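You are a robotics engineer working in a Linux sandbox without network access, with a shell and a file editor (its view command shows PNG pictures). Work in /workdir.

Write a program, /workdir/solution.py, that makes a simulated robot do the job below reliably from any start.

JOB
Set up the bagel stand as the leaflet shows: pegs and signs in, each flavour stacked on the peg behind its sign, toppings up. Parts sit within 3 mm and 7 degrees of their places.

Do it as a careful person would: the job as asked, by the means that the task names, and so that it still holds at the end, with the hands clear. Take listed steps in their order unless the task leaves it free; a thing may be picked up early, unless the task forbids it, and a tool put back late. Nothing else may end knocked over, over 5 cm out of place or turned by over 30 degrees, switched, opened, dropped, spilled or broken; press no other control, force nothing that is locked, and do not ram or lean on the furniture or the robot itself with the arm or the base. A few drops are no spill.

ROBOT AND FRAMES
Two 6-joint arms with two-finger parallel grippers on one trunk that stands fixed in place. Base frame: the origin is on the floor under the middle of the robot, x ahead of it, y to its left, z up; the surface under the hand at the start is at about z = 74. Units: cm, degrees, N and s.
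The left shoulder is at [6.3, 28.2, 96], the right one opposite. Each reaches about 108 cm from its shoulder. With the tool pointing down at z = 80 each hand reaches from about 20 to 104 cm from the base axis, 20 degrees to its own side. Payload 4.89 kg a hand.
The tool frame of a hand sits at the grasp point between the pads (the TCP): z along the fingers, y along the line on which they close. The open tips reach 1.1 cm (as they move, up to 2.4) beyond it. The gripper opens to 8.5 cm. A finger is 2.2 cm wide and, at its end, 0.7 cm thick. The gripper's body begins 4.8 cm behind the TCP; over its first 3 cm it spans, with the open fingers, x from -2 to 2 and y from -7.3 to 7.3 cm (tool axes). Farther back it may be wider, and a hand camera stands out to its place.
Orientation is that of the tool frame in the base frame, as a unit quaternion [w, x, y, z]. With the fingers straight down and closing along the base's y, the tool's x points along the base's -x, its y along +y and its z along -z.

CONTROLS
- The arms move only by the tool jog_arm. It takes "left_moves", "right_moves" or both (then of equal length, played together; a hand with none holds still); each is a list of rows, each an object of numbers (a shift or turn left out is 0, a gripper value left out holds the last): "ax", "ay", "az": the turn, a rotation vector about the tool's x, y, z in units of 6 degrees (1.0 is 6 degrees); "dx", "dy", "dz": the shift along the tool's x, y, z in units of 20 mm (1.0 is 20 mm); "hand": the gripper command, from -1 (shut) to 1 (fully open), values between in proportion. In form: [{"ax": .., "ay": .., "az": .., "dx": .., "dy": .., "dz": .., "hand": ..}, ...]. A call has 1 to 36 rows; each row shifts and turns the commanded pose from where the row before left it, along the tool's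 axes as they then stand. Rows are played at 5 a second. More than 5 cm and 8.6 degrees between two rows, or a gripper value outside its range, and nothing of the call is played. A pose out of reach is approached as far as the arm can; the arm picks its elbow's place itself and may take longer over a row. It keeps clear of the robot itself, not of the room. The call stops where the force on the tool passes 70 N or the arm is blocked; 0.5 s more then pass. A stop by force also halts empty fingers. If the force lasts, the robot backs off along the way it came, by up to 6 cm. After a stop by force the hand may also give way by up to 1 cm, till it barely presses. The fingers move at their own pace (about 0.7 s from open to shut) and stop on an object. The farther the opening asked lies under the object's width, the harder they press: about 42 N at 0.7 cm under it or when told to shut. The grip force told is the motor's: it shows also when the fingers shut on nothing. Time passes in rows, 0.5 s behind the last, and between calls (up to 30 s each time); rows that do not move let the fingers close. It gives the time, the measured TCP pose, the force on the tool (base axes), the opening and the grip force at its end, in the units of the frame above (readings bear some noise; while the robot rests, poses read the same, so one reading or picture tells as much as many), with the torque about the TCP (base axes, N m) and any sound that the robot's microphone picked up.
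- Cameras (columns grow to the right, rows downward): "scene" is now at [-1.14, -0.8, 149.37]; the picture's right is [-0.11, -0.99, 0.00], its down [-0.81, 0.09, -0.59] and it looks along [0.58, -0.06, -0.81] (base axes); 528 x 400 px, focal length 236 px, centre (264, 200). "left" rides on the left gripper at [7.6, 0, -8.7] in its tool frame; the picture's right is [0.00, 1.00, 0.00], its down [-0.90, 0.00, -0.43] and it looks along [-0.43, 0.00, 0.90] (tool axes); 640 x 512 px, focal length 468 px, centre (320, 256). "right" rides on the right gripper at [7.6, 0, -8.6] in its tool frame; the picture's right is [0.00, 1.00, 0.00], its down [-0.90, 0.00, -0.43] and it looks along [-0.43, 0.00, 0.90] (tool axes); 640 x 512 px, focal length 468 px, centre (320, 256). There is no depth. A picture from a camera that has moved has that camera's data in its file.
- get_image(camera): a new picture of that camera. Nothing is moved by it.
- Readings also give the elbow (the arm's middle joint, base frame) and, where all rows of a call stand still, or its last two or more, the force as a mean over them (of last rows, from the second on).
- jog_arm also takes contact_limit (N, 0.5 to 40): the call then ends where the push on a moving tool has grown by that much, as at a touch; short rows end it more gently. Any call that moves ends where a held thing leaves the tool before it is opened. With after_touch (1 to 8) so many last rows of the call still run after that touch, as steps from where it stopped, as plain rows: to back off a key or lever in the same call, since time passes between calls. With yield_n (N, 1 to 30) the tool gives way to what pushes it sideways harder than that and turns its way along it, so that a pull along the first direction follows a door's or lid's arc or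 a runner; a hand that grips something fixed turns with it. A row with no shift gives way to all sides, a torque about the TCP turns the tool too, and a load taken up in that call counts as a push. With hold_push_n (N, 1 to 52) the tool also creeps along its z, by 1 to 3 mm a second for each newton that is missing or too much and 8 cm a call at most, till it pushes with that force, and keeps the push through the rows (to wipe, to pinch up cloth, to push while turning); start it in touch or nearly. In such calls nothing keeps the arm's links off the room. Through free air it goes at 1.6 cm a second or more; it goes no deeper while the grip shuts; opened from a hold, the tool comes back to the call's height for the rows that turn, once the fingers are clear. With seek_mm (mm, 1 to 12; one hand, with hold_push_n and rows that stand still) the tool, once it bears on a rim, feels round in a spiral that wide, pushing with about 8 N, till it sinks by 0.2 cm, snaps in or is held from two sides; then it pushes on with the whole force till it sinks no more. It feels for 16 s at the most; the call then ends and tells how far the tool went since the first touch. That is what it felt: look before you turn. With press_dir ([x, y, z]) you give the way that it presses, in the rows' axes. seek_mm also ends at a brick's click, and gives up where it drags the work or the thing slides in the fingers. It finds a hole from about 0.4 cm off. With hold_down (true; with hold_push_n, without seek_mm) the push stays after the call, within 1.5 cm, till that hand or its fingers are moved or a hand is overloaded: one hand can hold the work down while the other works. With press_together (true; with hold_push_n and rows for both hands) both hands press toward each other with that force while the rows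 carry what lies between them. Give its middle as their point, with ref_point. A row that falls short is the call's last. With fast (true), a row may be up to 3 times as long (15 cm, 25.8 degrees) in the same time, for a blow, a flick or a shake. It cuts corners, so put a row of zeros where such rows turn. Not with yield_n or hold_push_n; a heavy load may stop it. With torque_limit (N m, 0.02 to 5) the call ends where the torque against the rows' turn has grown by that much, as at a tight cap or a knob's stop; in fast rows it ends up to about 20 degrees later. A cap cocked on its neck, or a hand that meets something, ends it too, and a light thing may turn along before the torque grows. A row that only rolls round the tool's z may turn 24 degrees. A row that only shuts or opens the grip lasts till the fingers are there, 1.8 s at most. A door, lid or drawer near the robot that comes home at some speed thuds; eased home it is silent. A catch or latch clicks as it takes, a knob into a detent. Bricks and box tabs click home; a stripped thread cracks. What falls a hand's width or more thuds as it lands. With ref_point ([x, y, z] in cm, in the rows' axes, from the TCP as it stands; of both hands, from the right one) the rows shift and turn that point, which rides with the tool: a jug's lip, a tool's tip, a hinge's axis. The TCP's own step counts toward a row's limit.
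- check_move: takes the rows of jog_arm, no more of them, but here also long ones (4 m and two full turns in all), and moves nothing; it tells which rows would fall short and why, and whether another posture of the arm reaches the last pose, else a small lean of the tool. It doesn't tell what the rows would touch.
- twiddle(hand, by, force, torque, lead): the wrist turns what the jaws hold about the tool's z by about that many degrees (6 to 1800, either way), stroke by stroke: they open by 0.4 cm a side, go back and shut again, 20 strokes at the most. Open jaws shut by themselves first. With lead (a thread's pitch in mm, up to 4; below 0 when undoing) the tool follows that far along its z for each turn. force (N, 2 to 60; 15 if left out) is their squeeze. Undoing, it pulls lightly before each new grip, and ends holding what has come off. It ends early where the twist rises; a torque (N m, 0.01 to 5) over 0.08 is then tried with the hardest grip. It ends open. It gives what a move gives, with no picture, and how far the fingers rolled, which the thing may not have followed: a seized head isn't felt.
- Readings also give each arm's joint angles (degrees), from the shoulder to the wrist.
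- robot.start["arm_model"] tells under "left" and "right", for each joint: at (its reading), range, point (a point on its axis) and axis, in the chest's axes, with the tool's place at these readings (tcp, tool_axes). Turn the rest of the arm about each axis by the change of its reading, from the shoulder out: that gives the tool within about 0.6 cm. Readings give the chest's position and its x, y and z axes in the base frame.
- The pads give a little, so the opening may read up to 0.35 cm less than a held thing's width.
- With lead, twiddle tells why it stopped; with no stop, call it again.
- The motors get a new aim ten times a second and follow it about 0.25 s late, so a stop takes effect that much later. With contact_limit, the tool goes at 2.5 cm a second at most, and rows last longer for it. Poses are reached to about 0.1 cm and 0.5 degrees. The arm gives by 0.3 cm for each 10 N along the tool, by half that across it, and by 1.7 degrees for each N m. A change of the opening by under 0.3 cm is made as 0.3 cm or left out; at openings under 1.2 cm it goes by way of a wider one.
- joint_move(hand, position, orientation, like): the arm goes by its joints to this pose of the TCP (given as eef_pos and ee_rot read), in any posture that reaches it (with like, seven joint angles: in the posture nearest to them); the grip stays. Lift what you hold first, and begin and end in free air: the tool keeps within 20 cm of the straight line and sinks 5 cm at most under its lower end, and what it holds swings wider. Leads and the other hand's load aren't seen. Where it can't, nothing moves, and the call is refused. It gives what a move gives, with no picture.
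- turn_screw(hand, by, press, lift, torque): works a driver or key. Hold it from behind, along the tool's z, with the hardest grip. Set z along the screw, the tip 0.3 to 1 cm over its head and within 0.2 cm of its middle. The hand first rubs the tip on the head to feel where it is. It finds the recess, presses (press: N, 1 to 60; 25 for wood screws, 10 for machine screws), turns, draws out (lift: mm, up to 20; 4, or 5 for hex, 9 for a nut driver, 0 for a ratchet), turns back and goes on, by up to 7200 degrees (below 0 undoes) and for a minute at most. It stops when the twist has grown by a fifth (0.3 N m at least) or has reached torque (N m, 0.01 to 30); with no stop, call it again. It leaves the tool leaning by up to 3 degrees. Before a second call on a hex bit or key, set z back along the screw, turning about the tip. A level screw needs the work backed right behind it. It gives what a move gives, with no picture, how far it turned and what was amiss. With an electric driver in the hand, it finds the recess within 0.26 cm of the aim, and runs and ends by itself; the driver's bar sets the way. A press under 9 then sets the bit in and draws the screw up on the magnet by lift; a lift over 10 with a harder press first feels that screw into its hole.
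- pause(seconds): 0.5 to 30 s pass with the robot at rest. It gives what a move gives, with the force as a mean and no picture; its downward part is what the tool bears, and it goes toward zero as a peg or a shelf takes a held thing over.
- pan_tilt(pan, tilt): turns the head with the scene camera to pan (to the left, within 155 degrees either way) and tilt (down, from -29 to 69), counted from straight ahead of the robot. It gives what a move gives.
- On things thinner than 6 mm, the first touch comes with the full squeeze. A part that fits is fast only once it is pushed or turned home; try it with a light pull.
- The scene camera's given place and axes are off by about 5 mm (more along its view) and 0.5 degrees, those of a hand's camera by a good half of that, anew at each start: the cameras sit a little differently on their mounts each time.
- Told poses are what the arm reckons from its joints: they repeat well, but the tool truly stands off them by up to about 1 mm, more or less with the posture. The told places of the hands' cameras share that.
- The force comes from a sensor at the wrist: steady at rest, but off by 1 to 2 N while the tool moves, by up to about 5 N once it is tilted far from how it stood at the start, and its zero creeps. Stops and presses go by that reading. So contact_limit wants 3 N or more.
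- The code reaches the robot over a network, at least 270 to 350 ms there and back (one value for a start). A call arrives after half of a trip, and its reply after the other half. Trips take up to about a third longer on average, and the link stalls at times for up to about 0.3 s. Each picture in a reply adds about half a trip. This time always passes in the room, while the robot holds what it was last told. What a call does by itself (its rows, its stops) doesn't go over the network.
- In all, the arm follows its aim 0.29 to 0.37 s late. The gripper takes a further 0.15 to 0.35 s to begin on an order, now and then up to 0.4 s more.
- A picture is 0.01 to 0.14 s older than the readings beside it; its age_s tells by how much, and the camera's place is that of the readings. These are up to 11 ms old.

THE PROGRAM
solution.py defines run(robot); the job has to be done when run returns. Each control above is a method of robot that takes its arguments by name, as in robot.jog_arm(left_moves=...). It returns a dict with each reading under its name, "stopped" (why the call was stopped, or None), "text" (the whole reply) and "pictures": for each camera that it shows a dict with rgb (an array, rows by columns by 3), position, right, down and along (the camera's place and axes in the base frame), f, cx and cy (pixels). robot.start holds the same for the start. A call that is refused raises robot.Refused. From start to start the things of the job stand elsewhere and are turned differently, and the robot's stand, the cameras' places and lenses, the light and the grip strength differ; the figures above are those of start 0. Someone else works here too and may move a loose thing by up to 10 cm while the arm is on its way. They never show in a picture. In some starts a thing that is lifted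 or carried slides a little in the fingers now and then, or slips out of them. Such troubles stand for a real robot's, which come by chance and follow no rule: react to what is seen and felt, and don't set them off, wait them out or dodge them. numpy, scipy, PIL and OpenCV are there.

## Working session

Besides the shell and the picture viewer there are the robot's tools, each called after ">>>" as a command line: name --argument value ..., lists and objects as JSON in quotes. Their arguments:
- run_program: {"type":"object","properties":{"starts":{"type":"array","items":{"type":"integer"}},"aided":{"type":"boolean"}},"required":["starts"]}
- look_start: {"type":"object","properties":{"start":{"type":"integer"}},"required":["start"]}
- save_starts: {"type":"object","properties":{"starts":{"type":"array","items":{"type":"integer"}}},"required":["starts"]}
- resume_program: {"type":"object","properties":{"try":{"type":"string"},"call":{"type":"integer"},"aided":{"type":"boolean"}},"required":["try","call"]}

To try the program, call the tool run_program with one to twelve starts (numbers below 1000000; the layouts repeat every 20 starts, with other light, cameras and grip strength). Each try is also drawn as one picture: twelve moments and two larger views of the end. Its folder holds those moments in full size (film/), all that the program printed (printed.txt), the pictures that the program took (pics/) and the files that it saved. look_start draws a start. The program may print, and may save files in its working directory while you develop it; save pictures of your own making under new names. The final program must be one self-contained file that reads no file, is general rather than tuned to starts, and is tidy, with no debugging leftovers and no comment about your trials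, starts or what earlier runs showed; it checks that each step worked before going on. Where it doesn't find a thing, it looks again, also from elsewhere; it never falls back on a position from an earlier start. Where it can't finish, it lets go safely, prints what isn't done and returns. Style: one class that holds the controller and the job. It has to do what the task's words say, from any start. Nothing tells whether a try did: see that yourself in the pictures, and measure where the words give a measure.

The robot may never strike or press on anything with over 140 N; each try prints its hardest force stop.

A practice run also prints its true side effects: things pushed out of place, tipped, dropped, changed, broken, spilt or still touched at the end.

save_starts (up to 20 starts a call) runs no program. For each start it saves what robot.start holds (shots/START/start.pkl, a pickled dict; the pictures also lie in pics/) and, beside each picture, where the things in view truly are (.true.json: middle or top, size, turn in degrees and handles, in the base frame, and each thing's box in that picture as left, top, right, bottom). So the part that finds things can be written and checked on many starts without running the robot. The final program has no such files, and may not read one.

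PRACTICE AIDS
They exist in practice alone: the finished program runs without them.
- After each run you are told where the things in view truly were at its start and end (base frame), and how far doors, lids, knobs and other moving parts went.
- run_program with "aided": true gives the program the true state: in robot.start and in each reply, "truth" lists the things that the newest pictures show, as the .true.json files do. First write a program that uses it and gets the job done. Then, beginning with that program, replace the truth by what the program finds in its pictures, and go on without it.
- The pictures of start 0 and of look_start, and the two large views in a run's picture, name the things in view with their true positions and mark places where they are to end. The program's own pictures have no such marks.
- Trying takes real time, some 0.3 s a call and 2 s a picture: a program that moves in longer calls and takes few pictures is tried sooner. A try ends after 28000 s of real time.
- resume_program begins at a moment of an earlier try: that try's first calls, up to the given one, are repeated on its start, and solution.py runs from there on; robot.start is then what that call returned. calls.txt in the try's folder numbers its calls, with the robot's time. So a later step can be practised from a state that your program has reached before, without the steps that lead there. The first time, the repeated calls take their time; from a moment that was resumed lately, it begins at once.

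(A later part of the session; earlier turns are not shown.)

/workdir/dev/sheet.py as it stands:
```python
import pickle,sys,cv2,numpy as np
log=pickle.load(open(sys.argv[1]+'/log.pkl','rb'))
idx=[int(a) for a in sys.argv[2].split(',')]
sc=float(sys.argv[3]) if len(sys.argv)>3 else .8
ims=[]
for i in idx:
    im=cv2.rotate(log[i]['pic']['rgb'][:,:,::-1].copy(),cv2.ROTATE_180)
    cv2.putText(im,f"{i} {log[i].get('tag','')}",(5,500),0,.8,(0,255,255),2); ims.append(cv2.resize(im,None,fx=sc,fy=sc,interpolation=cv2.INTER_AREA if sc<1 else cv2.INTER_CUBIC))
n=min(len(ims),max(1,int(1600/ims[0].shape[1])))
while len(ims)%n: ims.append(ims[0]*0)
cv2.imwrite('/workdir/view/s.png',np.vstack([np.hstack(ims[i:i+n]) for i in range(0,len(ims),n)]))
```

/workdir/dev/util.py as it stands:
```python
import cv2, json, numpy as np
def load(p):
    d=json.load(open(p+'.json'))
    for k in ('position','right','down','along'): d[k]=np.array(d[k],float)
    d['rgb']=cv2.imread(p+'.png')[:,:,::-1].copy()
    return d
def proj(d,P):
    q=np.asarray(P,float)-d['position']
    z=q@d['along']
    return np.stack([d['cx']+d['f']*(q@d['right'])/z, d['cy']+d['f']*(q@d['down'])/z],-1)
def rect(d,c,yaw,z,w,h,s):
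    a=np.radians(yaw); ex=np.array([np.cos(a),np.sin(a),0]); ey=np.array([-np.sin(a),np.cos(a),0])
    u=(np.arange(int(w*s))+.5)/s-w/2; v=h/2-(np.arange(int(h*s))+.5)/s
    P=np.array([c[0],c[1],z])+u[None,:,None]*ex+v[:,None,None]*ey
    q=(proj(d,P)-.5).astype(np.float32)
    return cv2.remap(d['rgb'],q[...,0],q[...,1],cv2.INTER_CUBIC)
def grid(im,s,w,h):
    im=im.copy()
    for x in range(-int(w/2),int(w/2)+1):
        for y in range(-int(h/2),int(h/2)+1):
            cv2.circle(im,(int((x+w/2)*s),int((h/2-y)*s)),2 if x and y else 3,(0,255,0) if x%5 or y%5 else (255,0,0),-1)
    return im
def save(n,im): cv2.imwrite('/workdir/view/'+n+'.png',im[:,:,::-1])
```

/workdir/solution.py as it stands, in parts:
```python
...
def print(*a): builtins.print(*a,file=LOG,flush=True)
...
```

View /workdir/view/s.png

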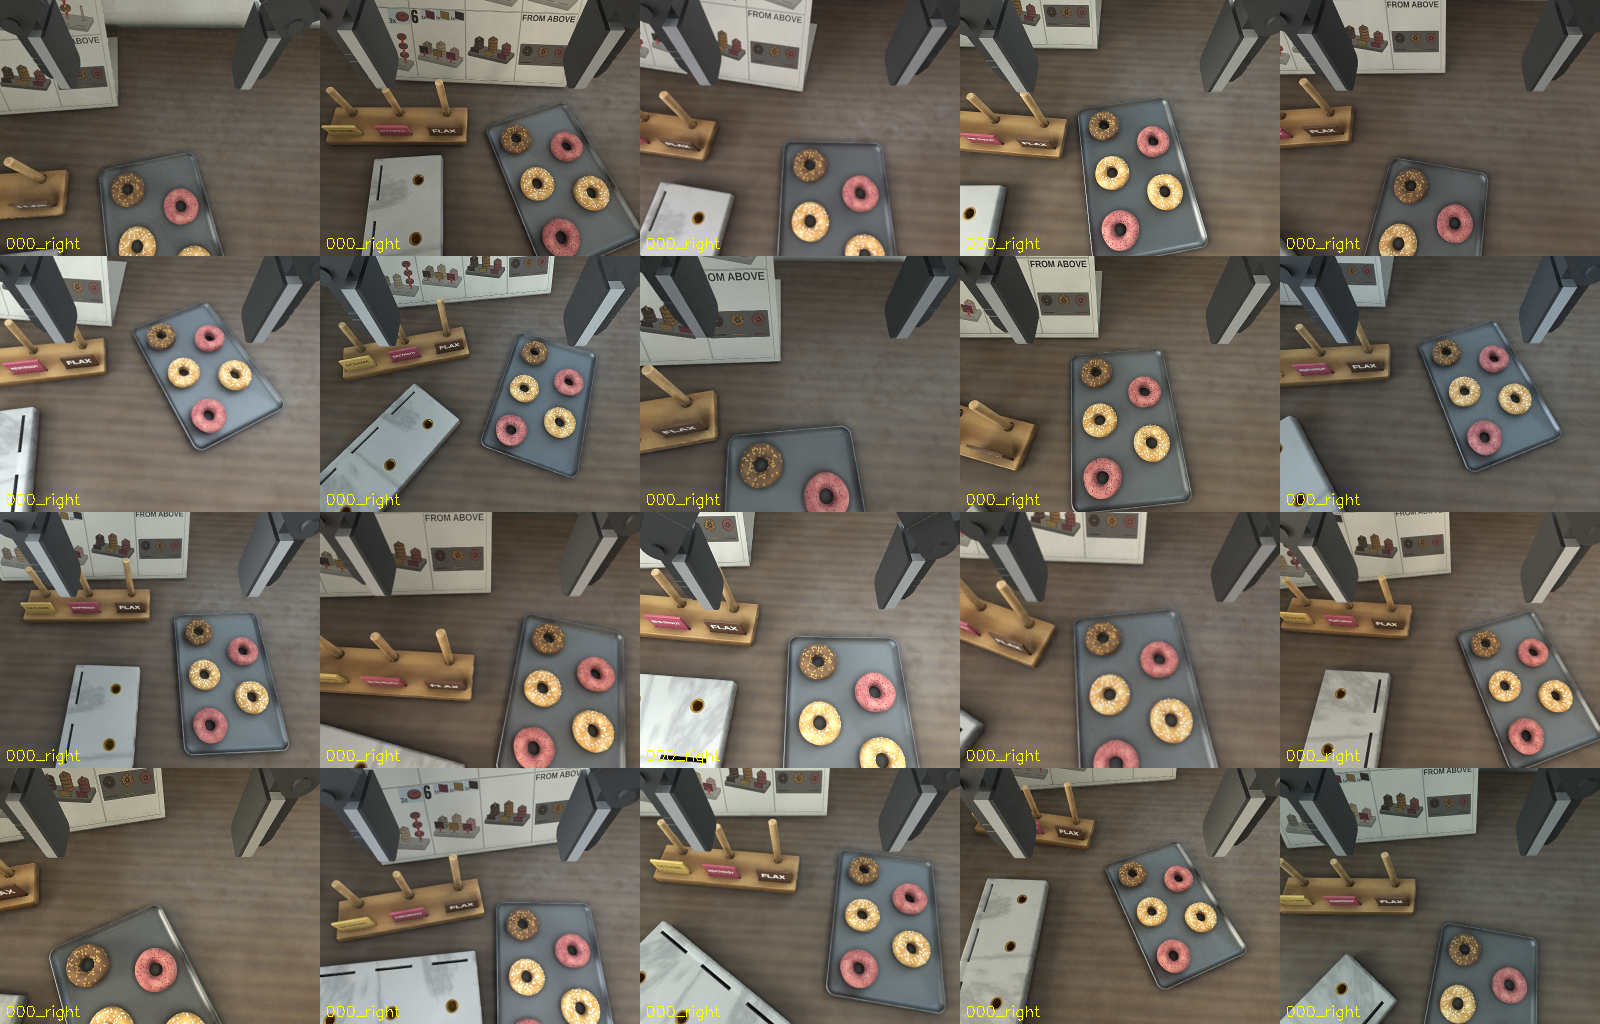

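```bash
cd /workdir; cat > dev/lib2.py <<'E'
import numpy as np, pickle, time
from scipy.spatial.transform import Rotation as Rot
np.set_printoptions(suppress=True,linewidth=200,precision=2)
DOWN=np.diag([-1.,1,-1]); UP=np.array([0,0,1.])
def turn(axis,deg): return Rot.from_rotvec(np.array(axis,float)*deg,degrees=True).as_matrix()
def rz(d): return turn(UP,d)
def tool(yaw,pitch=0): return rz(yaw)@turn([0,1,0],pitch)@DOWN
SH={'left':np.array([6.3,28.2]),'right':np.array([6.3,-28.2])}
class C:
    def __init__(s,robot):
        s.r=robot; s.last=robot.start; s.aim={h:s.pose(h) for h in SH}; s.log=[]; s.truth=robot.start.get('truth')
    def pose(s,h):
        q=s.last[h+'_ee_rot']; return np.array(s.last[h+'_eef_pos'],float), Rot.from_quat([*q[1:],q[0]]).as_matrix()
    def split(s,h,p,R):
        ax=np.cross(-UP,R[:,2]); a=np.arctan2(np.linalg.norm(ax),-R[2,2]); t=ax/(np.linalg.norm(ax)+1e-9)*a
        F=Rot.from_rotvec(-t).as_matrix()@R@DOWN; yaw=np.degrees(np.arctan2(F[1,0],F[0,0]))
        d=p[:2]-SH[h]; c=np.degrees(np.arctan2(d[1],d[0]))
        return np.r_[p,np.degrees(t),(yaw-c+180)%360-180+c]
    def rows(s,h,way,step=4.,ang=7.5):
        p0,R0=s.aim[h]; a=s.split(h,p0,R0); rows=[]
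        for p,R in way:
            b=s.split(h,np.array(p,float),R)
            n=int(max(1,np.ceil(np.linalg.norm(b[:3]-a[:3])/step),np.ceil(np.linalg.norm(b[3:]-a[3:])/ang)))
            for i in range(1,n+1):
                c=a+(b-a)*i/n; R1=turn(c[3:6],1)@tool(c[6])
                rows.append(dict(zip(('dx','dy','dz','ax','ay','az'),map(float,np.r_[R0.T@(c[:3]-p0)/2,Rot.from_matrix(R0.T@R1).as_rotvec(degrees=True)/6]))))
                p0,R0=c[:3],R1
            a=b
        return rows
    def go(s,h,p,R=None,step=4.,w=None,show=False,**kw):
        R=s.aim[h][1] if R is None else R; p=np.array(p,float)
        rows=s.rows(h,[(p,R)],step)
        if w is not None: rows[0]['hand']=w/8.5*2-1
        for i in range(0,len(rows),36):
            s.last=s.r.jog_arm(**{h+'_moves':rows[i:i+36]},**kw)
            if s.last['stopped']: break
        p1,R1=s.pose(h); e=np.linalg.norm(p1-p); er=Rot.from_matrix(R.T@R1).magnitude()*57.3
        s.aim[h]=(p,R) if not s.last['stopped'] and e<.15 and er<.6 else (p1,R1)
        if show or e>.5 and not kw: print(h,'go',p,'err',p1-p,round(er,1),s.last['stopped'],s.last['clock'],'F',s.last[h+'_ft_force'],'w',s.last[h+'_grip_width'],s.last[h+'_finger_force'])
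        s.truth=s.last.get('truth',s.truth)
        return s.last
    def grip(s,h,w,n=5):
        s.last=s.r.jog_arm(**{h+'_moves':[dict(hand=w/8.5*2-1)]*n})
        if s.last['stopped']: s.aim[h]=s.pose(h); s.last=s.r.jog_arm(**{h+'_moves':[dict(hand=w/8.5*2-1)]*n})
        s.truth=s.last.get('truth',s.truth)
        return s.last[h+'_grip_width'],s.last[h+'_finger_force']
    def pic(s,h,tag=''):
        r=s.r.get_image(camera=h); s.truth=r.get('truth')
        s.log.append(dict(h=h,tag=tag,last={k:v for k,v in s.last.items() if k not in('pictures','truth','arm_model')},pic=r['pictures'][h],truth=r.get('truth')))
        return r
    def view(s,h,target,dist,yaw,lean,tag='',w=None):
        R=tool(yaw,25.5-lean); d=R@np.array([-.43,0,.9]); d/=np.linalg.norm(d)
        s.go(h,np.array(target)-dist*d-R@np.array([7.6,0,-8.7]),R,w=w); return s.pic(h,tag)
    def dump(s): pickle.dump(s.log,open('log.pkl','wb'))
    def find(s,name,near=None):
        c=[t for t in s.truth if name in t['name']]
        if near is not None: c.sort(key=lambda t:np.linalg.norm(np.array(t['centre'][:2])-near[:2]))
        return c[0]
E
cat > dev/e1.py <<'E'
def run(robot):
    c=C(robot); T0=robot.start['truth']
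    try:
        b=c.find('base'); B=np.r_[b['centre'][:2],76.6]; by=b['yaw']
        pegs=sorted([t for t in T0 if 'peg' in t['name']],key=lambda t:-t['centre'][1]); signs=sorted([t for t in T0 if 'sign' in t['name']],key=lambda t:-t['centre'][1])
        ry=signs[0]['yaw']+90; K=(np.array(pegs[1]['centre'])+signs[1]['centre'])/2; K[2]=78
        r=robot.check_move(right_moves=c.rows('right',[(np.array([90,20,90.]),DOWN)],100,100)); print({k:v for k,v in r.items() if k!='truth'})
        r=robot.check_move(right_moves=c.rows('right',[(np.array([50,0,90.]),DOWN),(np.array([50,0,90.]),tool(-150))],100,60)); print({k:v for k,v in r.items() if k!='truth'})
        r=robot.check_move(right_moves=c.rows('right',[(np.array([50,0,90.]),DOWN)],100,60)); print({k:v for k,v in r.items() if k!='truth'})
        c.view('left',[56,28,75],56,0,15,'survey'); c.go('left',[45,48,108],DOWN)
        c.view('right',[56,-28,75],56,0,15,'survey'); c.view('right',[56,0,75],56,0,15,'survey')
        for d,y,l in ((36,30,5),(26,-40,25),(26,30,40),(26,100,25),(22,30,0)): c.view('right',B,d,y,l,'base')
        c.view('right',K,32,ry,25,'rack'); c.view('right',K,26,ry+40,35,'rack')
        c.view('right',K+rz(ry)@[20,0,10],36,ry,55,'leaflet')
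        # peg: looks, grip, carry, drop
        for t,f in ((pegs[1],.5),):
            P=np.array(t['centre']); top=P[2]+t['size'][2]/2; R=tool(ry)
            c.go('right',[P[0],P[1],top+9],R,w=4); c.pic('right','peg9')
            c.go('right',[P[0],P[1],top+3.5]); c.pic('right','peg3')
            c.go('right',[P[0],P[1],top-2],step=1); c.pic('right','peg0'); c.grip('right',0)
            c.go('right',[P[0],P[1],top+1],step=.5); c.go('right',[P[0],P[1],top+5]); c.pic('right','pegheld')
            H=B+rz(by)@[0,2,0]; c.go('right',[H[0],H[1],top+5]); c.go('right',[H[0],H[1],top+1]); c.pic('right','peghover')
            c.go('right',[H[0],H[1],top+5]); Q=P+(H-P)*f; c.go('right',[Q[0],Q[1],top+5]); c.grip('right',8.5)
        for t,f in ((signs[2],.45),(signs[0],.8)):
            P=np.array(t['centre']); R=tool(ry)
            c.go('right',[*c.aim['right'][0][:2],92]); c.go('right',[P[0],P[1],92],R,w=6.8); c.go('right',[P[0],P[1],84]); c.pic('right','sign4')
            c.go('right',[P[0],P[1],79.5],step=.5,contact_limit=8); c.pic('right','sign0'); c.grip('right',5.3)
            c.go('right',[P[0],P[1],82],step=.5); c.go('right',[P[0],P[1],86]); c.pic('right','signheld')
            Q=P+(B-P)*f; c.go('right',[Q[0],Q[1],86]); c.pic('right','signheld'); c.grip('right',8.5)
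        c.go('right',[*c.aim['right'][0][:2],92])
        bag=[t for t in T0 if 'bagel' in t['name'] and t['centre'][1]<-10]
        for t,tg in ((bag[0],B+rz(by)@[10,-6.6,0]),(bag[-1],B+[-16,-5,0])):
            P=np.array(t['centre'])
            c.go('right',[P[0],P[1],92],DOWN,w=6.6); c.pic('right','bagel15'); c.go('right',[P[0],P[1],80]); c.pic('right','bagel3')
            c.go('right',[P[0],P[1],76.9],step=.5,contact_limit=6); c.pic('right','bagel0')
            for w in (5.25,5.1,4.95):
                if c.grip('right',w)[1]>2.5: break
                c.grip('right',w+.5)
            c.go('right',[P[0],P[1],90]); c.go('right',[tg[0],tg[1],90]); c.pic('right','bagelheld'); c.grip('right',8.5)
        c.view('right',[56,0,75],56,0,15,'survey2'); c.view('right',[45,0,75],45,30,5,'survey2')
        for t in [t for t in c.truth if 'base' not in t['name'] and all(np.abs(np.array(t['centre'])-u['centre']).max()>1 for u in T0) and abs(t['centre'][1])<19]:
            print(t['name'],t['centre'],t['yaw'],t['tilt'])
            for y in (-10,70): c.view('right',t['centre'],27,y,25,'lost '+t['name'])
    finally: c.dump()
E
cat dev/lib2.py dev/e1.py > solution.py
```

```text
(no output)
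```

>>> run_program --starts '[0,5,9,12]' --aided true

```text
start 0: the program ran to its end; ended at 185 s after 120 calls; force stops 0; side effects: none; picture: runs/013_start0/film.png
truly, at the start (base frame, cm): marble stand base middle [48.8, -6.0, 75.3], turned -84.0 degrees; short peg middle [65.7, -4.5, 79.2], turned -86.0 degrees; flax sign middle [62.0, -13.8, 76.9], turned -86.0 degrees; flax bagel middle [55.9, 19.8, 75.4], turned -86.0 degrees; flax bagel middle [42.3, 26.7, 75.4], turned -16.0 degrees; flax bagel middle [64.8, -27.9, 75.4], turned 62.0 degrees; long peg middle [66.4, -13.5, 80.2], turned -86.0 degrees; sesame sign middle [60.7, 4.2, 76.9], turned -86.0 degrees; sesame bagel middle [38.5, 18.5, 75.4], turned -61.0 degrees; sesame bagel middle [50.9, 27.4, 75.4], turned 9.0 degrees; sesame bagel middle [56.3, -29.9, 75.4], turned 87.0 degrees; sesame bagel middle [53.6, -38.4, 75.4], turned 157.0 degrees; short peg middle [65.1, 4.5, 79.2], turned -86.0 degrees; beetroot sign middle [61.4, -4.8, 76.9], turned -86.0 degrees; beetroot bagel middle [47.2, 19.2, 75.4], turned -36.0 degrees; beetroot bagel middle [47.7, -31.6, 75.4], turned 42.0 degrees
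truly, at the end (base frame, cm): marble stand base middle [48.8, -6.0, 75.3], turned -84.0 degrees; short peg middle [58.2, -5.2, 78.6], turned -86.0 degrees; flax sign middle [55.5, -10.4, 76.2], turned -84.0 degrees; flax bagel middle [55.9, 19.8, 75.4], turned -86.0 degrees; flax bagel middle [42.3, 26.7, 75.4], turned -16.0 degrees; flax bagel middle [41.9, -17.2, 76.1], turned 60.0 degrees; long peg middle [66.4, -13.5, 80.2], turned -86.0 degrees; sesame sign middle [51.2, -4.0, 78.9], turned -86.0 degrees; sesame bagel middle [38.5, 18.5, 75.4], turned -61.0 degrees; sesame bagel middle [50.9, 27.4, 75.4], turned 9.0 degrees; short peg middle [65.1, 4.5, 79.2], turned -86.0 degrees; beetroot sign middle [61.4, -4.8, 76.9], turned -86.0 degrees; beetroot bagel middle [47.2, 19.2, 75.4], turned -36.0 degrees; beetroot bagel middle [32.8, -11.1, 75.0], turned 44.0 degrees; small baking tray middle [57.1, -33.7, 74.6], turned -78.0 degrees; parts rack middle [63.5, -4.6, 74.9], turned -86.0 degrees
{'stopped': None, 'text': 'right hand would fall short: row 1 (row 1: joint 3 at its end (1 is at the shoulder); short by 18.0 cm and 0.0 degrees; no clear posture reaches the last pose from here)', 'right hand would fall short': 'row 1 (row 1: joint 3 at its end (1 is at the shoulder); short by 18.0 cm and 0.0 degrees; no clear posture reaches the last pose from here)', 'pictures': {}}
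{'stopped': None, 'text': 'right hand would fall short: row 5 (row 5: joint 6 at its end (1 is at the shoulder); short by 0.1 cm and 4.0 degrees; no clear posture reaches the last pose from here; it does with the tool turned by [13.0, 7.0, 0.0] degrees about the base axes)', 'right hand would fall short': 'row 5 (row 5: joint 6 at its end (1 is at the shoulder); short by 0.1 cm and 4.0 degrees; no clear posture reaches the last pose from here; it does with the tool turned by [13.0, 7.0, 0.0] degrees about the base axes)', 'pictures': {}}
{'stopped': None, 'text': 'every row is in reach', 'every row is in reach': '', 'pictures': {}}
short peg [58.2, -5.2, 78.6] -86.0 0
flax sign [55.5, -10.4, 76.2] -84.0 15
flax bagel [41.9, -17.2, 76.1] 60.0 38
sesame sign [51.2, -4.0, 78.9] -86.0 0
beetroot bagel [32.8, -11.1, 75.0] 44.0 0

start 5: the program ran to its end; ended at 182 s after 115 calls; force stops 0; side effects: none; picture: runs/013_start5/film.png
truly, at the start (base frame, cm): marble stand base middle [51.7, -10.4, 75.3], turned -93.0 degrees; short peg middle [72.8, -8.2, 79.2], turned -78.0 degrees; flax sign middle [70.4, -17.9, 76.9], turned -78.0 degrees; flax bagel middle [72.0, 16.3, 75.4], turned -77.0 degrees; flax bagel middle [57.5, 21.1, 75.4], turned -7.0 degrees; flax bagel middle [60.6, -31.2, 75.4], turned 75.0 degrees; long peg middle [74.7, -17.0, 80.2], turned -78.0 degrees; sesame sign middle [66.7, -0.3, 76.9], turned -78.0 degrees; sesame bagel middle [55.0, 12.4, 75.4], turned -52.0 degrees; sesame bagel middle [65.9, 23.1, 75.4], turned 18.0 degrees; sesame bagel middle [52.8, -35.0, 75.4], turned 100.0 degrees; sesame bagel middle [52.1, -44.0, 75.4], turned 170.0 degrees; short peg middle [71.0, 0.6, 79.2], turned -78.0 degrees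; beetroot sign middle [68.5, -9.1, 76.9], turned -78.0 degrees; beetroot bagel middle [63.5, 14.4, 75.4], turned -27.0 degrees; beetroot bagel middle [44.9, -38.7, 75.4], turned 55.0 degrees
truly, at the end (base frame, cm): marble stand base middle [51.7, -10.4, 75.3], turned -93.0 degrees; short peg middle [63.3, -9.4, 78.6], turned -79.0 degrees; flax sign middle [61.9, -14.6, 76.3], turned -78.0 degrees; flax bagel middle [72.0, 16.3, 75.4], turned -77.0 degrees; flax bagel middle [57.5, 21.1, 75.4], turned -7.0 degrees; flax bagel middle [43.8, -20.0, 76.3], turned 79.0 degrees; long peg middle [74.7, -17.0, 80.2], turned -78.0 degrees; sesame sign middle [54.7, -8.5, 78.9], turned -78.0 degrees; sesame bagel middle [55.0, 12.4, 75.4], turned -52.0 degrees; sesame bagel middle [65.9, 23.1, 75.4], turned 18.0 degrees; short peg middle [71.0, 0.6, 79.2], turned -78.0 degrees; beetroot sign middle [68.5, -9.1, 76.9], turned -78.0 degrees; beetroot bagel middle [63.5, 14.4, 75.4], turned -27.0 degrees; beetroot bagel middle [35.7, -15.5, 75.0], turned 52.0 degrees; small baking tray middle [54.4, -38.6, 74.6], turned -65.0 degrees; parts rack middle [70.7, -8.7, 74.9], turned -78.0 degrees
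{'stopped': None, 'text': 'right hand would fall short: row 1 (row 1: joint 3 at its end (1 is at the shoulder); short by 16.8 cm and 0.0 degrees; no clear posture reaches the last pose from here)', 'right hand would fall short': 'row 1 (row 1: joint 3 at its end (1 is at the shoulder); short by 16.8 cm and 0.0 degrees; no clear posture reaches the last pose from here)', 'pictures': {}}
{'stopped': None, 'text': 'right hand would fall short: row 5 (row 5: joint 6 at its end (1 is at the shoulder); short by 0.1 cm and 4.0 degrees; no clear posture reaches the last pose from here; it does with the tool turned by [13.0, 7.0, 0.0] degrees about the base axes)', 'right hand would fall short': 'row 5 (row 5: joint 6 at its end (1 is at the shoulder); short by 0.1 cm and 4.0 degrees; no clear posture reaches the last pose from here; it does with the tool turned by [13.0, 7.0, 0.0] degrees about the base axes)', 'pictures': {}}
{'stopped': None, 'text': 'every row is in reach', 'every row is in reach': '', 'pictures': {}}
short peg [63.3, -9.4, 78.6] -79.0 0
flax sign [61.9, -14.6, 76.3] -78.0 2
sesame sign [54.7, -8.5, 78.9] -78.0 0
beetroot bagel [35.7, -15.5, 75.0] 52.0 0

start 9: the program ran to its end; ended at 174 s after 112 calls; force stops 0; side effects: none; picture: runs/013_start9/film.png
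truly, at the start (base frame, cm): marble stand base middle [46.6, -6.0, 75.3], turned -39.0 degrees; short peg middle [74.1, -7.9, 79.2], turned -91.0 degrees; flax sign middle [69.6, -16.8, 76.9], turned -91.0 degrees; flax bagel middle [73.7, 23.2, 75.4], turned -71.0 degrees; flax bagel middle [58.7, 26.3, 75.4], turned -1.0 degrees; flax bagel middle [61.3, -29.9, 75.4], turned 40.0 degrees; long peg middle [74.0, -16.9, 80.2], turned -91.0 degrees; sesame sign middle [69.8, 1.2, 76.9], turned -91.0 degrees; sesame bagel middle [57.3, 17.5, 75.4], turned -46.0 degrees; sesame bagel middle [66.9, 29.3, 75.4], turned 24.0 degrees; sesame bagel middle [52.7, -28.5, 75.4], turned 65.0 degrees; sesame bagel middle [47.0, -35.4, 75.4], turned 135.0 degrees; short peg middle [74.2, 1.1, 79.2], turned -91.0 degrees; beetroot sign middle [69.7, -7.8, 76.9], turned -91.0 degrees; beetroot bagel middle [65.5, 20.4, 75.4], turned -21.0 degrees; beetroot bagel middle [44.2, -26.8, 75.4], turned 20.0 degrees
truly, at the end (base frame, cm): marble stand base middle [46.6, -6.0, 75.3], turned -39.0 degrees; short peg middle [60.9, -6.1, 78.6], turned -90.0 degrees; flax sign middle [65.1, -16.3, 74.2], turned -179.0 degrees; flax bagel middle [73.7, 23.2, 75.4], turned -71.0 degrees; flax bagel middle [58.7, 26.3, 75.4], turned -1.0 degrees; flax bagel middle [46.1, -20.2, 75.6], turned -133.0 degrees; long peg middle [74.0, -16.9, 80.2], turned -91.0 degrees; sesame sign middle [53.8, -4.6, 76.8], turned -91.0 degrees; sesame bagel middle [57.3, 17.5, 75.4], turned -46.0 degrees; sesame bagel middle [66.9, 29.3, 75.4], turned 24.0 degrees; sesame bagel middle [52.7, -28.5, 75.4], turned 65.0 degrees; sesame bagel middle [47.0, -35.4, 75.4], turned 135.0 degrees; short peg middle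 [74.2, 1.1, 79.2], turned -91.0 degrees; beetroot sign middle [69.7, -7.8, 76.9], turned -91.0 degrees; beetroot bagel middle [65.5, 20.4, 75.4], turned -21.0 degrees; beetroot bagel middle [44.2, -26.8, 75.4], turned 19.0 degrees
{'stopped': None, 'text': 'right hand would fall short: row 1 (row 1: joint 3 at its end (1 is at the shoulder); short by 16.9 cm and 0.0 degrees; no clear posture reaches the last pose from here)', 'right hand would fall short': 'row 1 (row 1: joint 3 at its end (1 is at the shoulder); short by 16.9 cm and 0.0 degrees; no clear posture reaches the last pose from here)', 'pictures': {}}
{'stopped': None, 'text': 'right hand would fall short: row 5 (row 5: joint 6 at its end (1 is at the shoulder); short by 0.1 cm and 4.0 degrees; no clear posture reaches the last pose from here; it does with the tool turned by [13.0, 8.0, 0.0] degrees about the base axes)', 'right hand would fall short': 'row 5 (row 5: joint 6 at its end (1 is at the shoulder); short by 0.1 cm and 4.0 degrees; no clear posture reaches the last pose from here; it does with the tool turned by [13.0, 8.0, 0.0] degrees about the base axes)', 'pictures': {}}
{'stopped': None, 'text': 'every row is in reach', 'every row is in reach': '', 'pictures': {}}
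short peg [60.9, -6.1, 78.6] -90.0 0
flax sign [65.1, -16.3, 74.2] -179.0 90
sesame sign [53.8, -4.6, 76.8] -91.0 90

start 12: the program ran to its end; ended at 187 s after 117 calls; force stops 0; side effects: none; picture: runs/013_start12/film.png
truly, at the start (base frame, cm): marble stand base middle [50.2, -10.5, 75.3], turned 53.0 degrees; short peg middle [73.9, -11.0, 79.2], turned -86.0 degrees; flax sign middle [70.2, -20.4, 76.9], turned -86.0 degrees; flax bagel middle [70.9, 10.4, 75.4], turned -98.0 degrees; flax bagel middle [59.1, 20.2, 75.4], turned -28.0 degrees; flax bagel middle [61.1, -35.8, 75.4], turned 40.0 degrees; long peg middle [74.6, -20.0, 80.2], turned -86.0 degrees; sesame sign middle [68.8, -2.4, 76.9], turned -86.0 degrees; sesame bagel middle [53.7, 13.0, 75.4], turned -73.0 degrees; sesame bagel middle [67.7, 19.0, 75.4], turned -3.0 degrees; sesame bagel middle [52.5, -34.4, 75.4], turned 65.0 degrees; sesame bagel middle [46.8, -41.3, 75.4], turned 135.0 degrees; short peg middle [73.2, -2.1, 79.2], turned -86.0 degrees; beetroot sign middle [69.5, -11.4, 76.9], turned -86.0 degrees; beetroot bagel middle [62.3, 11.8, 75.4], turned -48.0 degrees; beetroot bagel middle [44.0, -32.8, 75.4], turned 20.0 degrees
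truly, at the end (base frame, cm): marble stand base middle [50.2, -10.5, 75.3], turned 53.0 degrees; short peg middle [61.2, -10.3, 78.6], turned -29.0 degrees; flax sign middle [58.8, -17.1, 74.2], turned -86.0 degrees; flax bagel middle [70.9, 10.4, 75.4], turned -98.0 degrees; flax bagel middle [59.1, 20.2, 75.4], turned -28.0 degrees; flax bagel middle [64.9, -10.3, 75.0], turned 85.0 degrees; long peg middle [74.6, -20.0, 80.2], turned -86.0 degrees; sesame sign middle [53.9, -8.9, 78.9], turned -86.0 degrees; sesame bagel middle [53.7, 13.0, 75.4], turned -73.0 degrees; sesame bagel middle [67.7, 19.0, 75.4], turned -3.0 degrees; short peg middle [73.2, -2.1, 79.2], turned -86.0 degrees; beetroot sign middle [69.5, -11.4, 76.9], turned -86.0 degrees; beetroot bagel middle [62.3, 11.8, 75.4], turned -48.0 degrees; beetroot bagel middle [34.2, -15.6, 75.0], turned 13.0 degrees; small baking tray middle [51.8, -38.3, 74.6], turned -100.0 degrees; parts rack middle [71.7, -11.2, 74.9], turned -86.0 degrees
{'stopped': None, 'text': 'right hand would fall short: row 1 (row 1: joint 3 at its end (1 is at the shoulder); short by 17.4 cm and 0.0 degrees; no clear posture reaches the last pose from here)', 'right hand would fall short': 'row 1 (row 1: joint 3 at its end (1 is at the shoulder); short by 17.4 cm and 0.0 degrees; no clear posture reaches the last pose from here)', 'pictures': {}}
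{'stopped': None, 'text': 'right hand would fall short: row 5 (row 5: joint 6 at its end (1 is at the shoulder); short by 0.1 cm and 4.0 degrees; no clear posture reaches the last pose from here; it does with the tool turned by [13.0, 7.0, 0.0] degrees about the base axes)', 'right hand would fall short': 'row 5 (row 5: joint 6 at its end (1 is at the shoulder); short by 0.1 cm and 4.0 degrees; no clear posture reaches the last pose from here; it does with the tool turned by [13.0, 7.0, 0.0] degrees about the base axes)', 'pictures': {}}
{'stopped': None, 'text': 'every row is in reach', 'every row is in reach': '', 'pictures': {}}
short peg [61.2, -10.3, 78.6] -29.0 0
flax sign [58.8, -17.1, 74.2] -86.0 90
flax bagel [64.9, -10.3, 75.0] 85.0 180
sesame sign [53.9, -8.9, 78.9] -86.0 0
beetroot bagel [34.2, -15.6, 75.0] 13.0 0
```

```bash
cd /workdir; python3 -c "
import pickle
for s in (0,12):
    L=pickle.load(open(f'runs/013_start{s}/log.pkl','rb')); print([(i,l['tag']) for i,l in enumerate(L)])
print(L[3]['pic'].keys(), L[3]['pic']['position'],L[3]['pic']['right'])
"; python3 dev/sheet.py runs/013_start0 0,1,2,8,9,10,11,12,13,14,15,16,17,18,19,23 .62
```

```text
[(0, 'survey'), (1, 'survey'), (2, 'survey'), (3, 'base'), (4, 'base'), (5, 'base'), (6, 'base'), (7, 'base'), (8, 'rack'), (9, 'rack'), (10, 'leaflet'), (11, 'peg9'), (12, 'peg3'), (13, 'peg0'), (14, 'pegheld'), (15, 'peghover'), (16, 'sign4'), (17, 'sign0'), (18, 'signheld'), (19, 'signheld'), (20, 'sign4'), (21, 'sign0'), (22, 'signheld'), (23, 'signheld'), (24, 'bagel15'), (25, 'bagel3'), (26, 'bagel0'), (27, 'bagelheld'), (28, 'bagel15'), (29, 'bagel3'), (30, 'bagel0'), (31, 'bagelheld'), (32, 'survey2'), (33, 'survey2'), (34, 'lost short peg'), (35, 'lost short peg'), (36, 'lost flax sign'), (37, 'lost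 flax sign'), (38, 'lost flax bagel'), (39, 'lost flax bagel'), (40, 'lost sesame sign'), (41, 'lost sesame sign'), (42, 'lost beetroot bagel'), (43, 'lost beetroot bagel')]
[(0, 'survey'), (1, 'survey'), (2, 'survey'), (3, 'base'), (4, 'base'), (5, 'base'), (6, 'base'), (7, 'base'), (8, 'rack'), (9, 'rack'), (10, 'leaflet'), (11, 'peg9'), (12, 'peg3'), (13, 'peg0'), (14, 'pegheld'), (15, 'peghover'), (16, 'sign4'), (17, 'sign0'), (18, 'signheld'), (19, 'signheld'), (20, 'sign4'), (21, 'sign0'), (22, 'signheld'), (23, 'signheld'), (24, 'bagel15'), (25, 'bagel3'), (26, 'bagel0'), (27, 'bagelheld'), (28, 'bagel15'), (29, 'bagel3'), (30, 'bagel0'), (31, 'bagelheld'), (32, 'survey2'), (33, 'survey2'), (34, 'lost short peg'), (35, 'lost short peg'), (36, 'lost flax sign'), (37, 'lost flax sign'), (38, 'lost flax bagel'), (39, 'lost flax bagel'), (40, 'lost sesame sign'), (41, 'lost sesame sign'), (42, 'lost beetroot bagel'), (43, 'lost beetroot bagel')]
dict_keys(['position', 'right', 'down', 'along', 'f', 'cx', 'cy', 'age_s', 'rgb']) [ 47.46 -12.18 112.51] [-0.4986  0.8668  0.0034]
```

View /workdir/view/s.png

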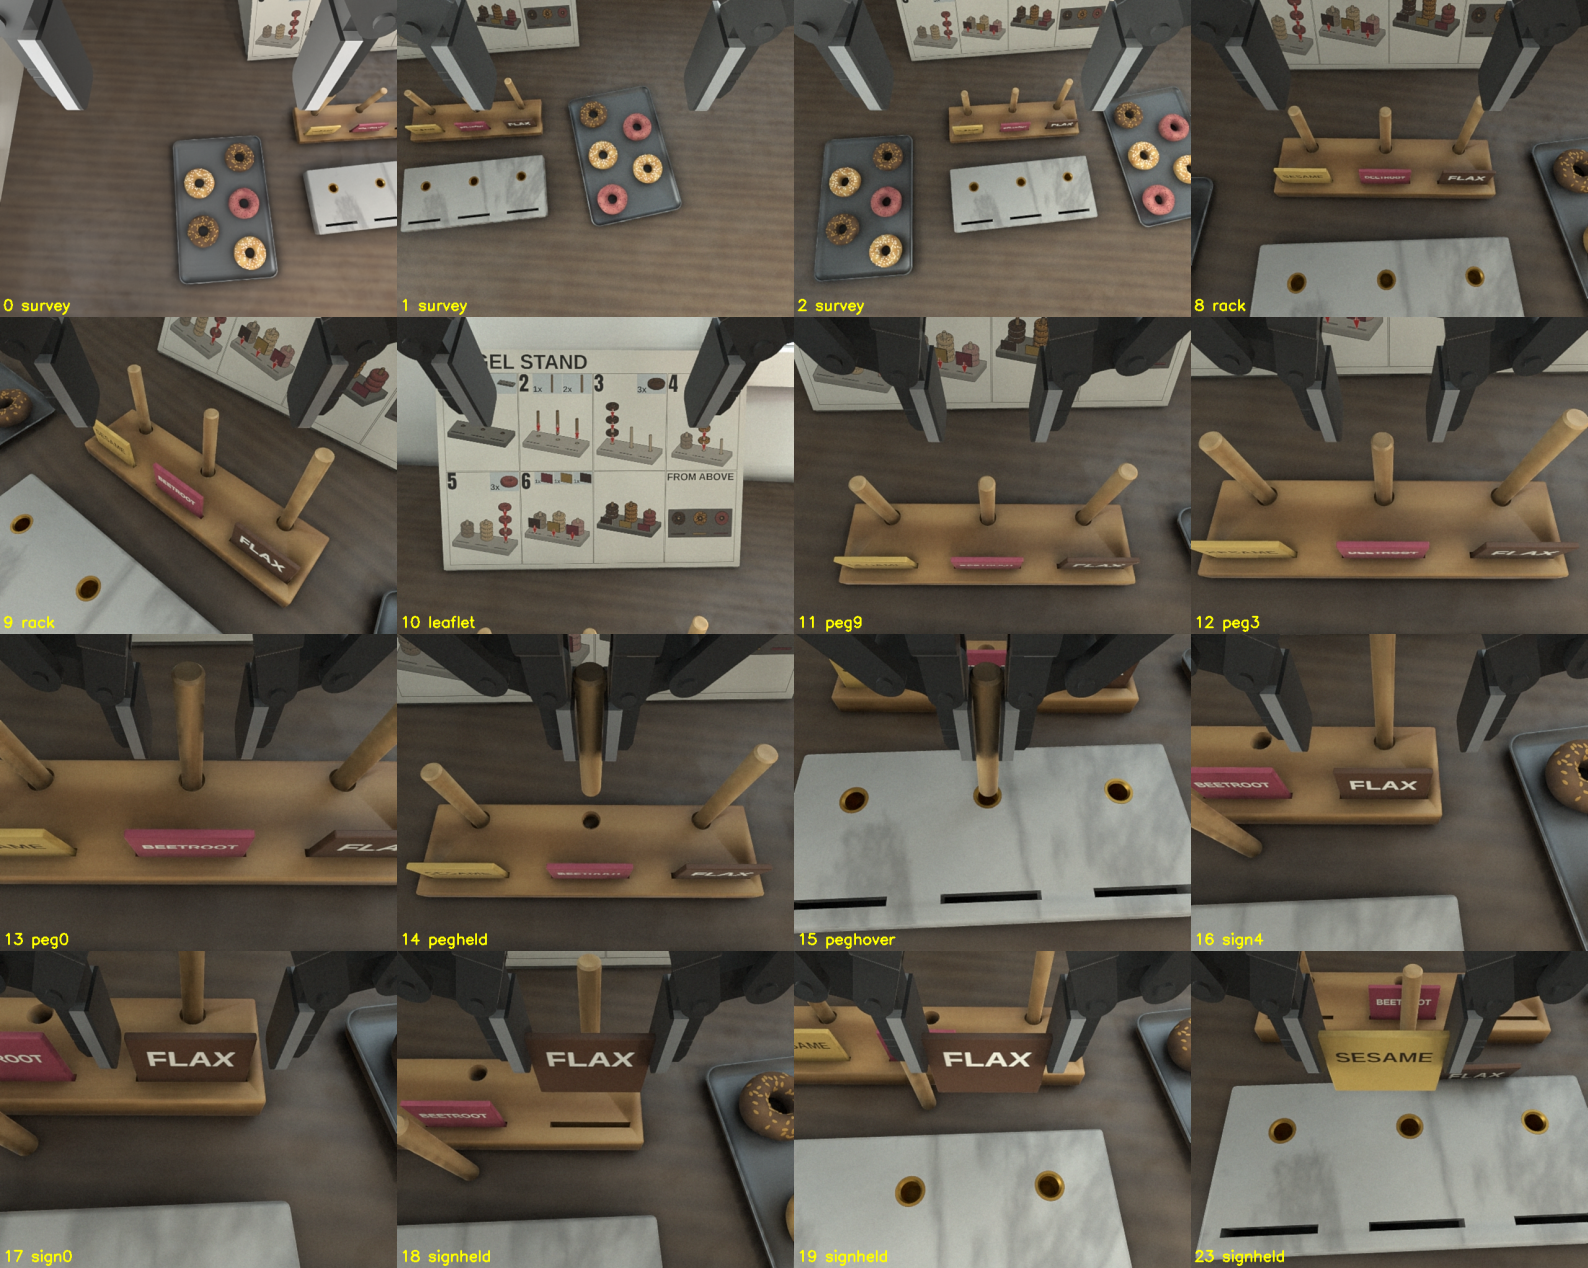

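```bash
cd /workdir; cat > dev/sheet.py <<'E'
import pickle,sys,cv2,numpy as np
# usage: sheet.py scale run:idx,idx run:idx ...
sc=float(sys.argv[1]); ims=[]
for a in sys.argv[2:]:
    r,idx=a.split(':'); log=pickle.load(open(f'/workdir/runs/{r}/log.pkl','rb'))
    for i in map(int,idx.split(',')):
        im=cv2.rotate(log[i]['pic']['rgb'][:,:,::-1].copy(),cv2.ROTATE_180)
        cv2.putText(im,f"{r[4:]} {i} {log[i].get('tag','')}",(5,500),0,.8,(0,255,255),2); ims.append(cv2.resize(im,None,fx=sc,fy=sc,interpolation=cv2.INTER_AREA if sc<1 else cv2.INTER_CUBIC))
n=min(len(ims),max(1,int(1600/ims[0].shape[1])))
while len(ims)%n: ims.append(ims[0]*0)
cv2.imwrite('/workdir/view/s.png',np.vstack([np.hstack(ims[i:i+n]) for i in range(0,len(ims),n)]))
E
python3 dev/sheet.py .62 013_start0:25,26,27,33,36,38,39 013_start12:33,36,38,39 013_start9:35,36,37,38 013_start5:37
```

```text
(no output)
```

View /workdir/view/s.png

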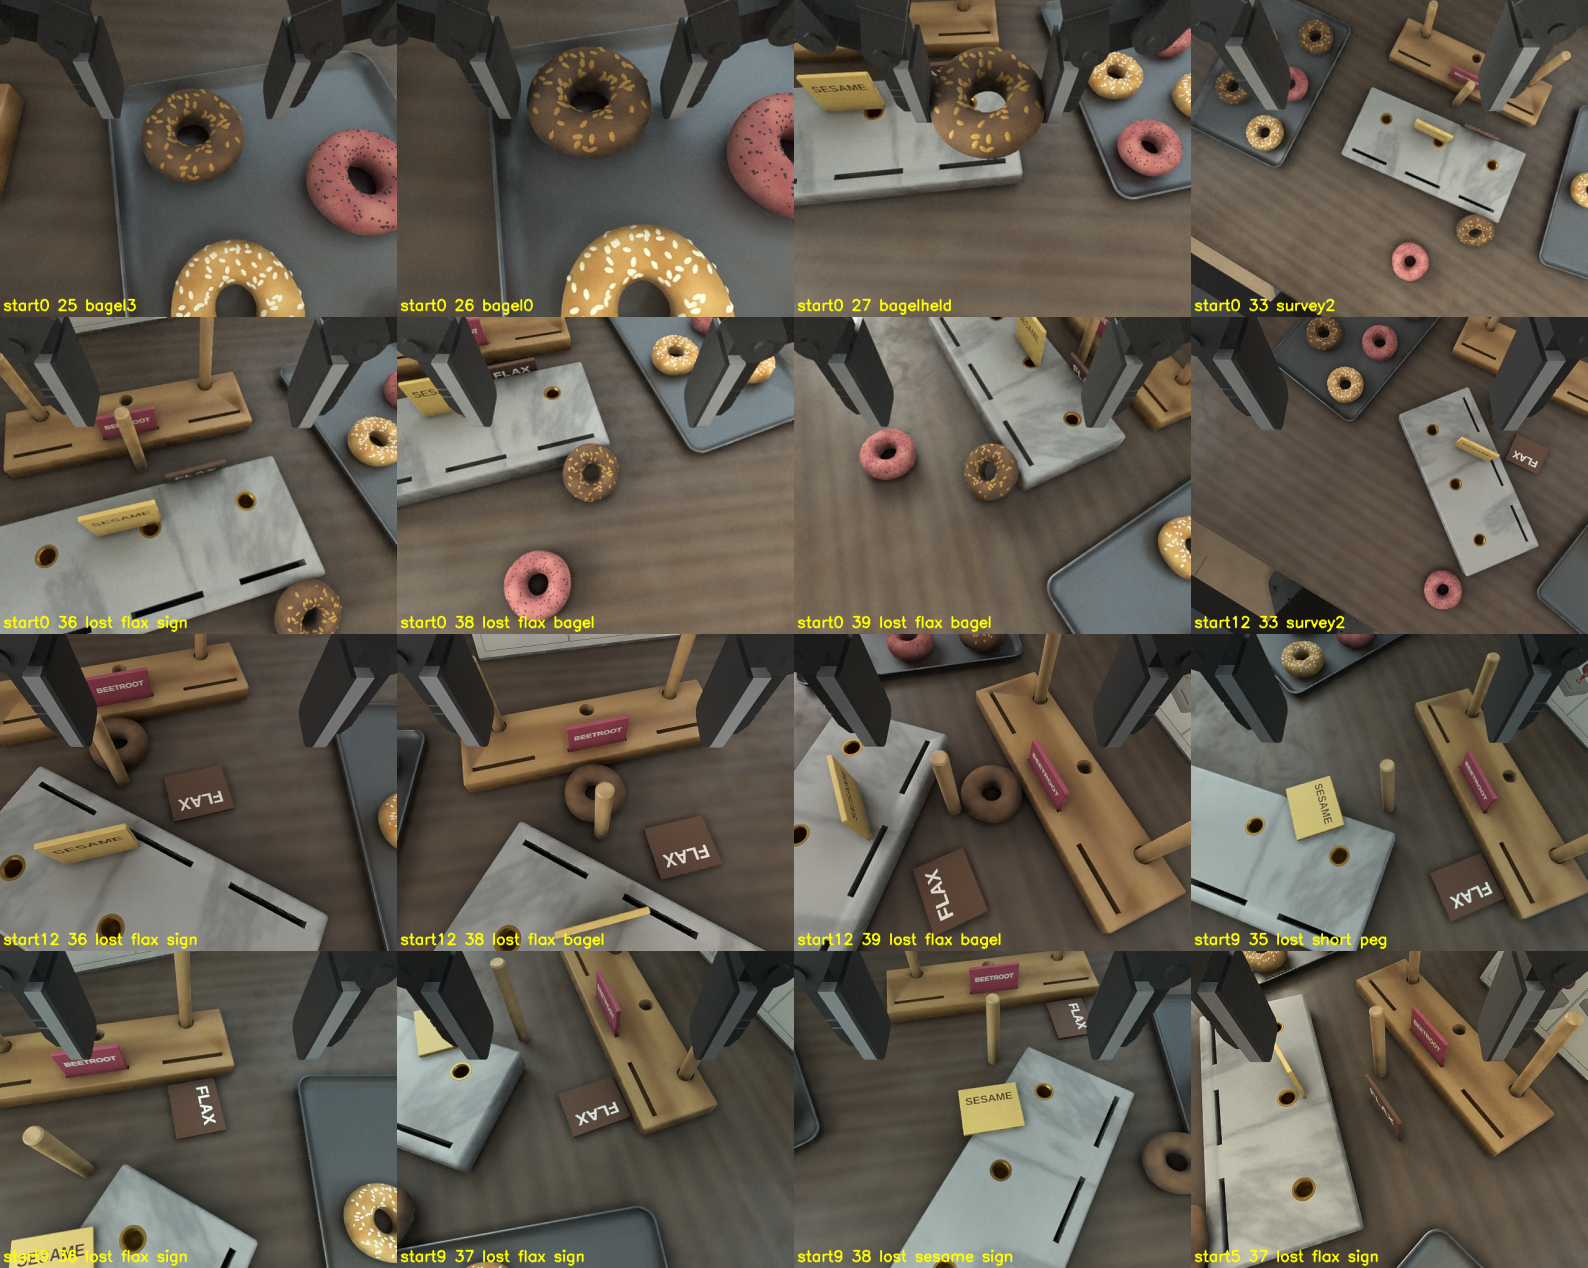

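```bash
cd /workdir; cat > dev/col.py <<'E'
import pickle,sys,numpy as np,cv2,glob,json
from scipy.spatial.transform import Rotation as Rot
import matplotlib
E
python3 dev/col.py 2>&1 | tail -1; python3 -c "import torch" 2>&1 | tail -1; python3 -c "import sklearn" 2>&1 | tail -1
cat > dev/col.py <<'E'
import pickle,sys,numpy as np,cv2,glob,json
np.set_printoptions(suppress=True,linewidth=200,precision=2)
from util import *
def rz(d):
    a=np.radians(d); return np.array([[np.cos(a),-np.sin(a),0],[np.sin(a),np.cos(a),0],[0,0,1]])
D={}
def samp(p,P):
    uv=proj(p,P); ok=(uv[:,0]>5)&(uv[:,0]<635)&(uv[:,1]>5)&(uv[:,1]<505)&~((uv[:,1]>320))
    if ok.mean()<.8: return None
    uv=uv[ok].astype(int); return np.median(np.log(p['rgb'][uv[:,1],uv[:,0]]+6.),0)
def do(p,T,key,W):
    for k in ('position','right','down','along'): p[k]=np.array(p[k])
    g=np.random.default_rng(0); out=[]
    for t in T:
        c=np.array(t['centre']); R=rz(t['yaw']); n=t['name']
        if t['tilt']>3 and t['tilt']<170 and 'sign' not in n: continue
        if 'base' in n: P=c+(g.uniform(-1,1,(200,3))*[12,5,0]+[0,0,1.3])@R.T
        elif 'bagel' in n: a=g.uniform(0,7,200); r=g.uniform(1.3,2.2,200); P=c+np.c_[r*np.cos(a),r*np.sin(a),a*0+.8]
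        elif 'peg' in n: P=c+g.uniform(0,1,(50,1))*[0,0,4]
        elif 'sign' in n:
            if t['tilt']>80: P=c+g.uniform(-1.5,1.5,(200,3))*[1,1,0]
            else:
                v=p['position']-c
                if abs(v@R[:,1])/np.linalg.norm(v)<.3: continue
                P=c+(g.uniform(-1,1,(200,3))*[2,0,1.2]+[0,0,.7])@R.T
        elif 'rack' in n: P=c+(g.uniform(-1,1,(200,3))*[11,2.5,0]+[0,0,.9])@R.T
        elif 'tray' in n: P=c+(g.uniform(-1,1,(200,3))*[12,7,0])@R.T
        else: continue
        s=samp(p,P)
        if s is not None: out.append((n+(' flip' if t['tilt']>170 else ''),s))
    L=np.log(p['rgb'][::8,::8]+6.).reshape(-1,3); out.append(('median',np.median(L,0)))
    for n,s in out:
        if 'base' in n: W.setdefault(key,[]).append(s)
        D.setdefault(n,[]).append((key,s,np.log(p['rgb'].mean())))
W={}
for s in (0,5,9,12):
    for l in pickle.load(open(f'../runs/013_start{s}/log.pkl','rb')):
        if 'held' not in l['tag'] and 'hover' not in l['tag']: do(l['pic'],l['truth'],(s,l['h']),W)
for s in range(20):
    for h in ('left','right'):
        do(load(f'../shots/{s}/pics/000_{h}'),json.load(open(f'../shots/{s}/pics/000_{h}.true.json'))['things'],(s,h),W)
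M=np.array([[1,0,-1],[.5,-1,.5],[1/3,1/3,1/3]])
print('white',np.array([M@np.median(w,0) for w in W.values()]).T)
for n,v in sorted(D.items()):
    raw=np.array([M@s for k,s,m in v]); x=np.array([M@s-(M@np.median(W[k],0))*[1,1,0] for k,s,m in v if k in W])
    print(f'{n:22s}',len(x),*[np.percentile(x[:,i],[1,10,50,90,99]) for i in range(3)])
print(np.percentile([m for k,s,m in D['median']],[1,10,50,90,99]))
E
cd dev; python3 col.py
```

```text
ModuleNotFoundError: No module named 'matplotlib'
ModuleNotFoundError: No module named 'torch'
ModuleNotFoundError: No module named 'sklearn'
white [[ 0.03  0.1  -0.05  0.05  0.06 -0.09]
 [-0.03 -0.04 -0.05 -0.02 -0.04 -0.03]
 [ 5.11  5.2   5.13  5.05  5.15  5.08]]
beetroot bagel         36 [0.43 0.44 0.46 0.48 0.49] [0.23 0.23 0.24 0.25 0.26] [4.66 4.76 4.95 5.04 5.07]
beetroot sign          31 [0.48 0.5  0.53 0.56 0.59] [0.28 0.35 0.41 0.46 0.47] [4.34 4.36 4.43 4.52 4.59]
flax bagel             27 [0.46 0.49 0.53 0.55 0.57] [-0.03 -0.02 -0.01  0.    0.01] [4.3  4.33 4.47 4.63 4.71]
flax bagel flip        5 [0.45 0.45 0.47 0.48 0.48] [0.01 0.01 0.01 0.02 0.02] [4.3  4.3  4.35 4.4  4.41]
flax sign              37 [0.16 0.32 0.43 0.56 0.6 ] [0.01 0.02 0.05 0.06 0.07] [3.95 4.04 4.24 4.42 4.44]
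long peg               15 [0.32 0.39 0.54 0.6  0.62] [-0.08 -0.08 -0.07 -0.03 -0.02] [4.37 4.58 4.85 4.9  4.99]
marble stand base      35 [-0.02 -0.01  0.    0.02  0.02] [-0.01 -0.01 -0.    0.    0.01] [5.   5.05 5.12 5.2  5.25]
median                 140 [0.05 0.15 0.23 0.27 0.31] [-0.02 -0.01  0.    0.01  0.02] [4.19 4.29 4.47 4.62 4.89]
sesame bagel           38 [0.51 0.53 0.58 0.63 0.66] [-0.1  -0.1  -0.09 -0.07 -0.06] [4.87 4.96 5.1  5.18 5.25]
sesame sign            26 [0.56 0.62 0.69 0.74 0.76] [-0.18 -0.18 -0.17 -0.15 -0.14] [4.57 4.64 4.76 5.14 5.2 ]
short peg              44 [0.49 0.52 0.58 0.64 0.67] [-0.08 -0.07 -0.06 -0.05 -0.04] [4.3  4.41 4.67 4.86 4.89]
[4.17 4.3  4.5  4.66 4.8 ]
```

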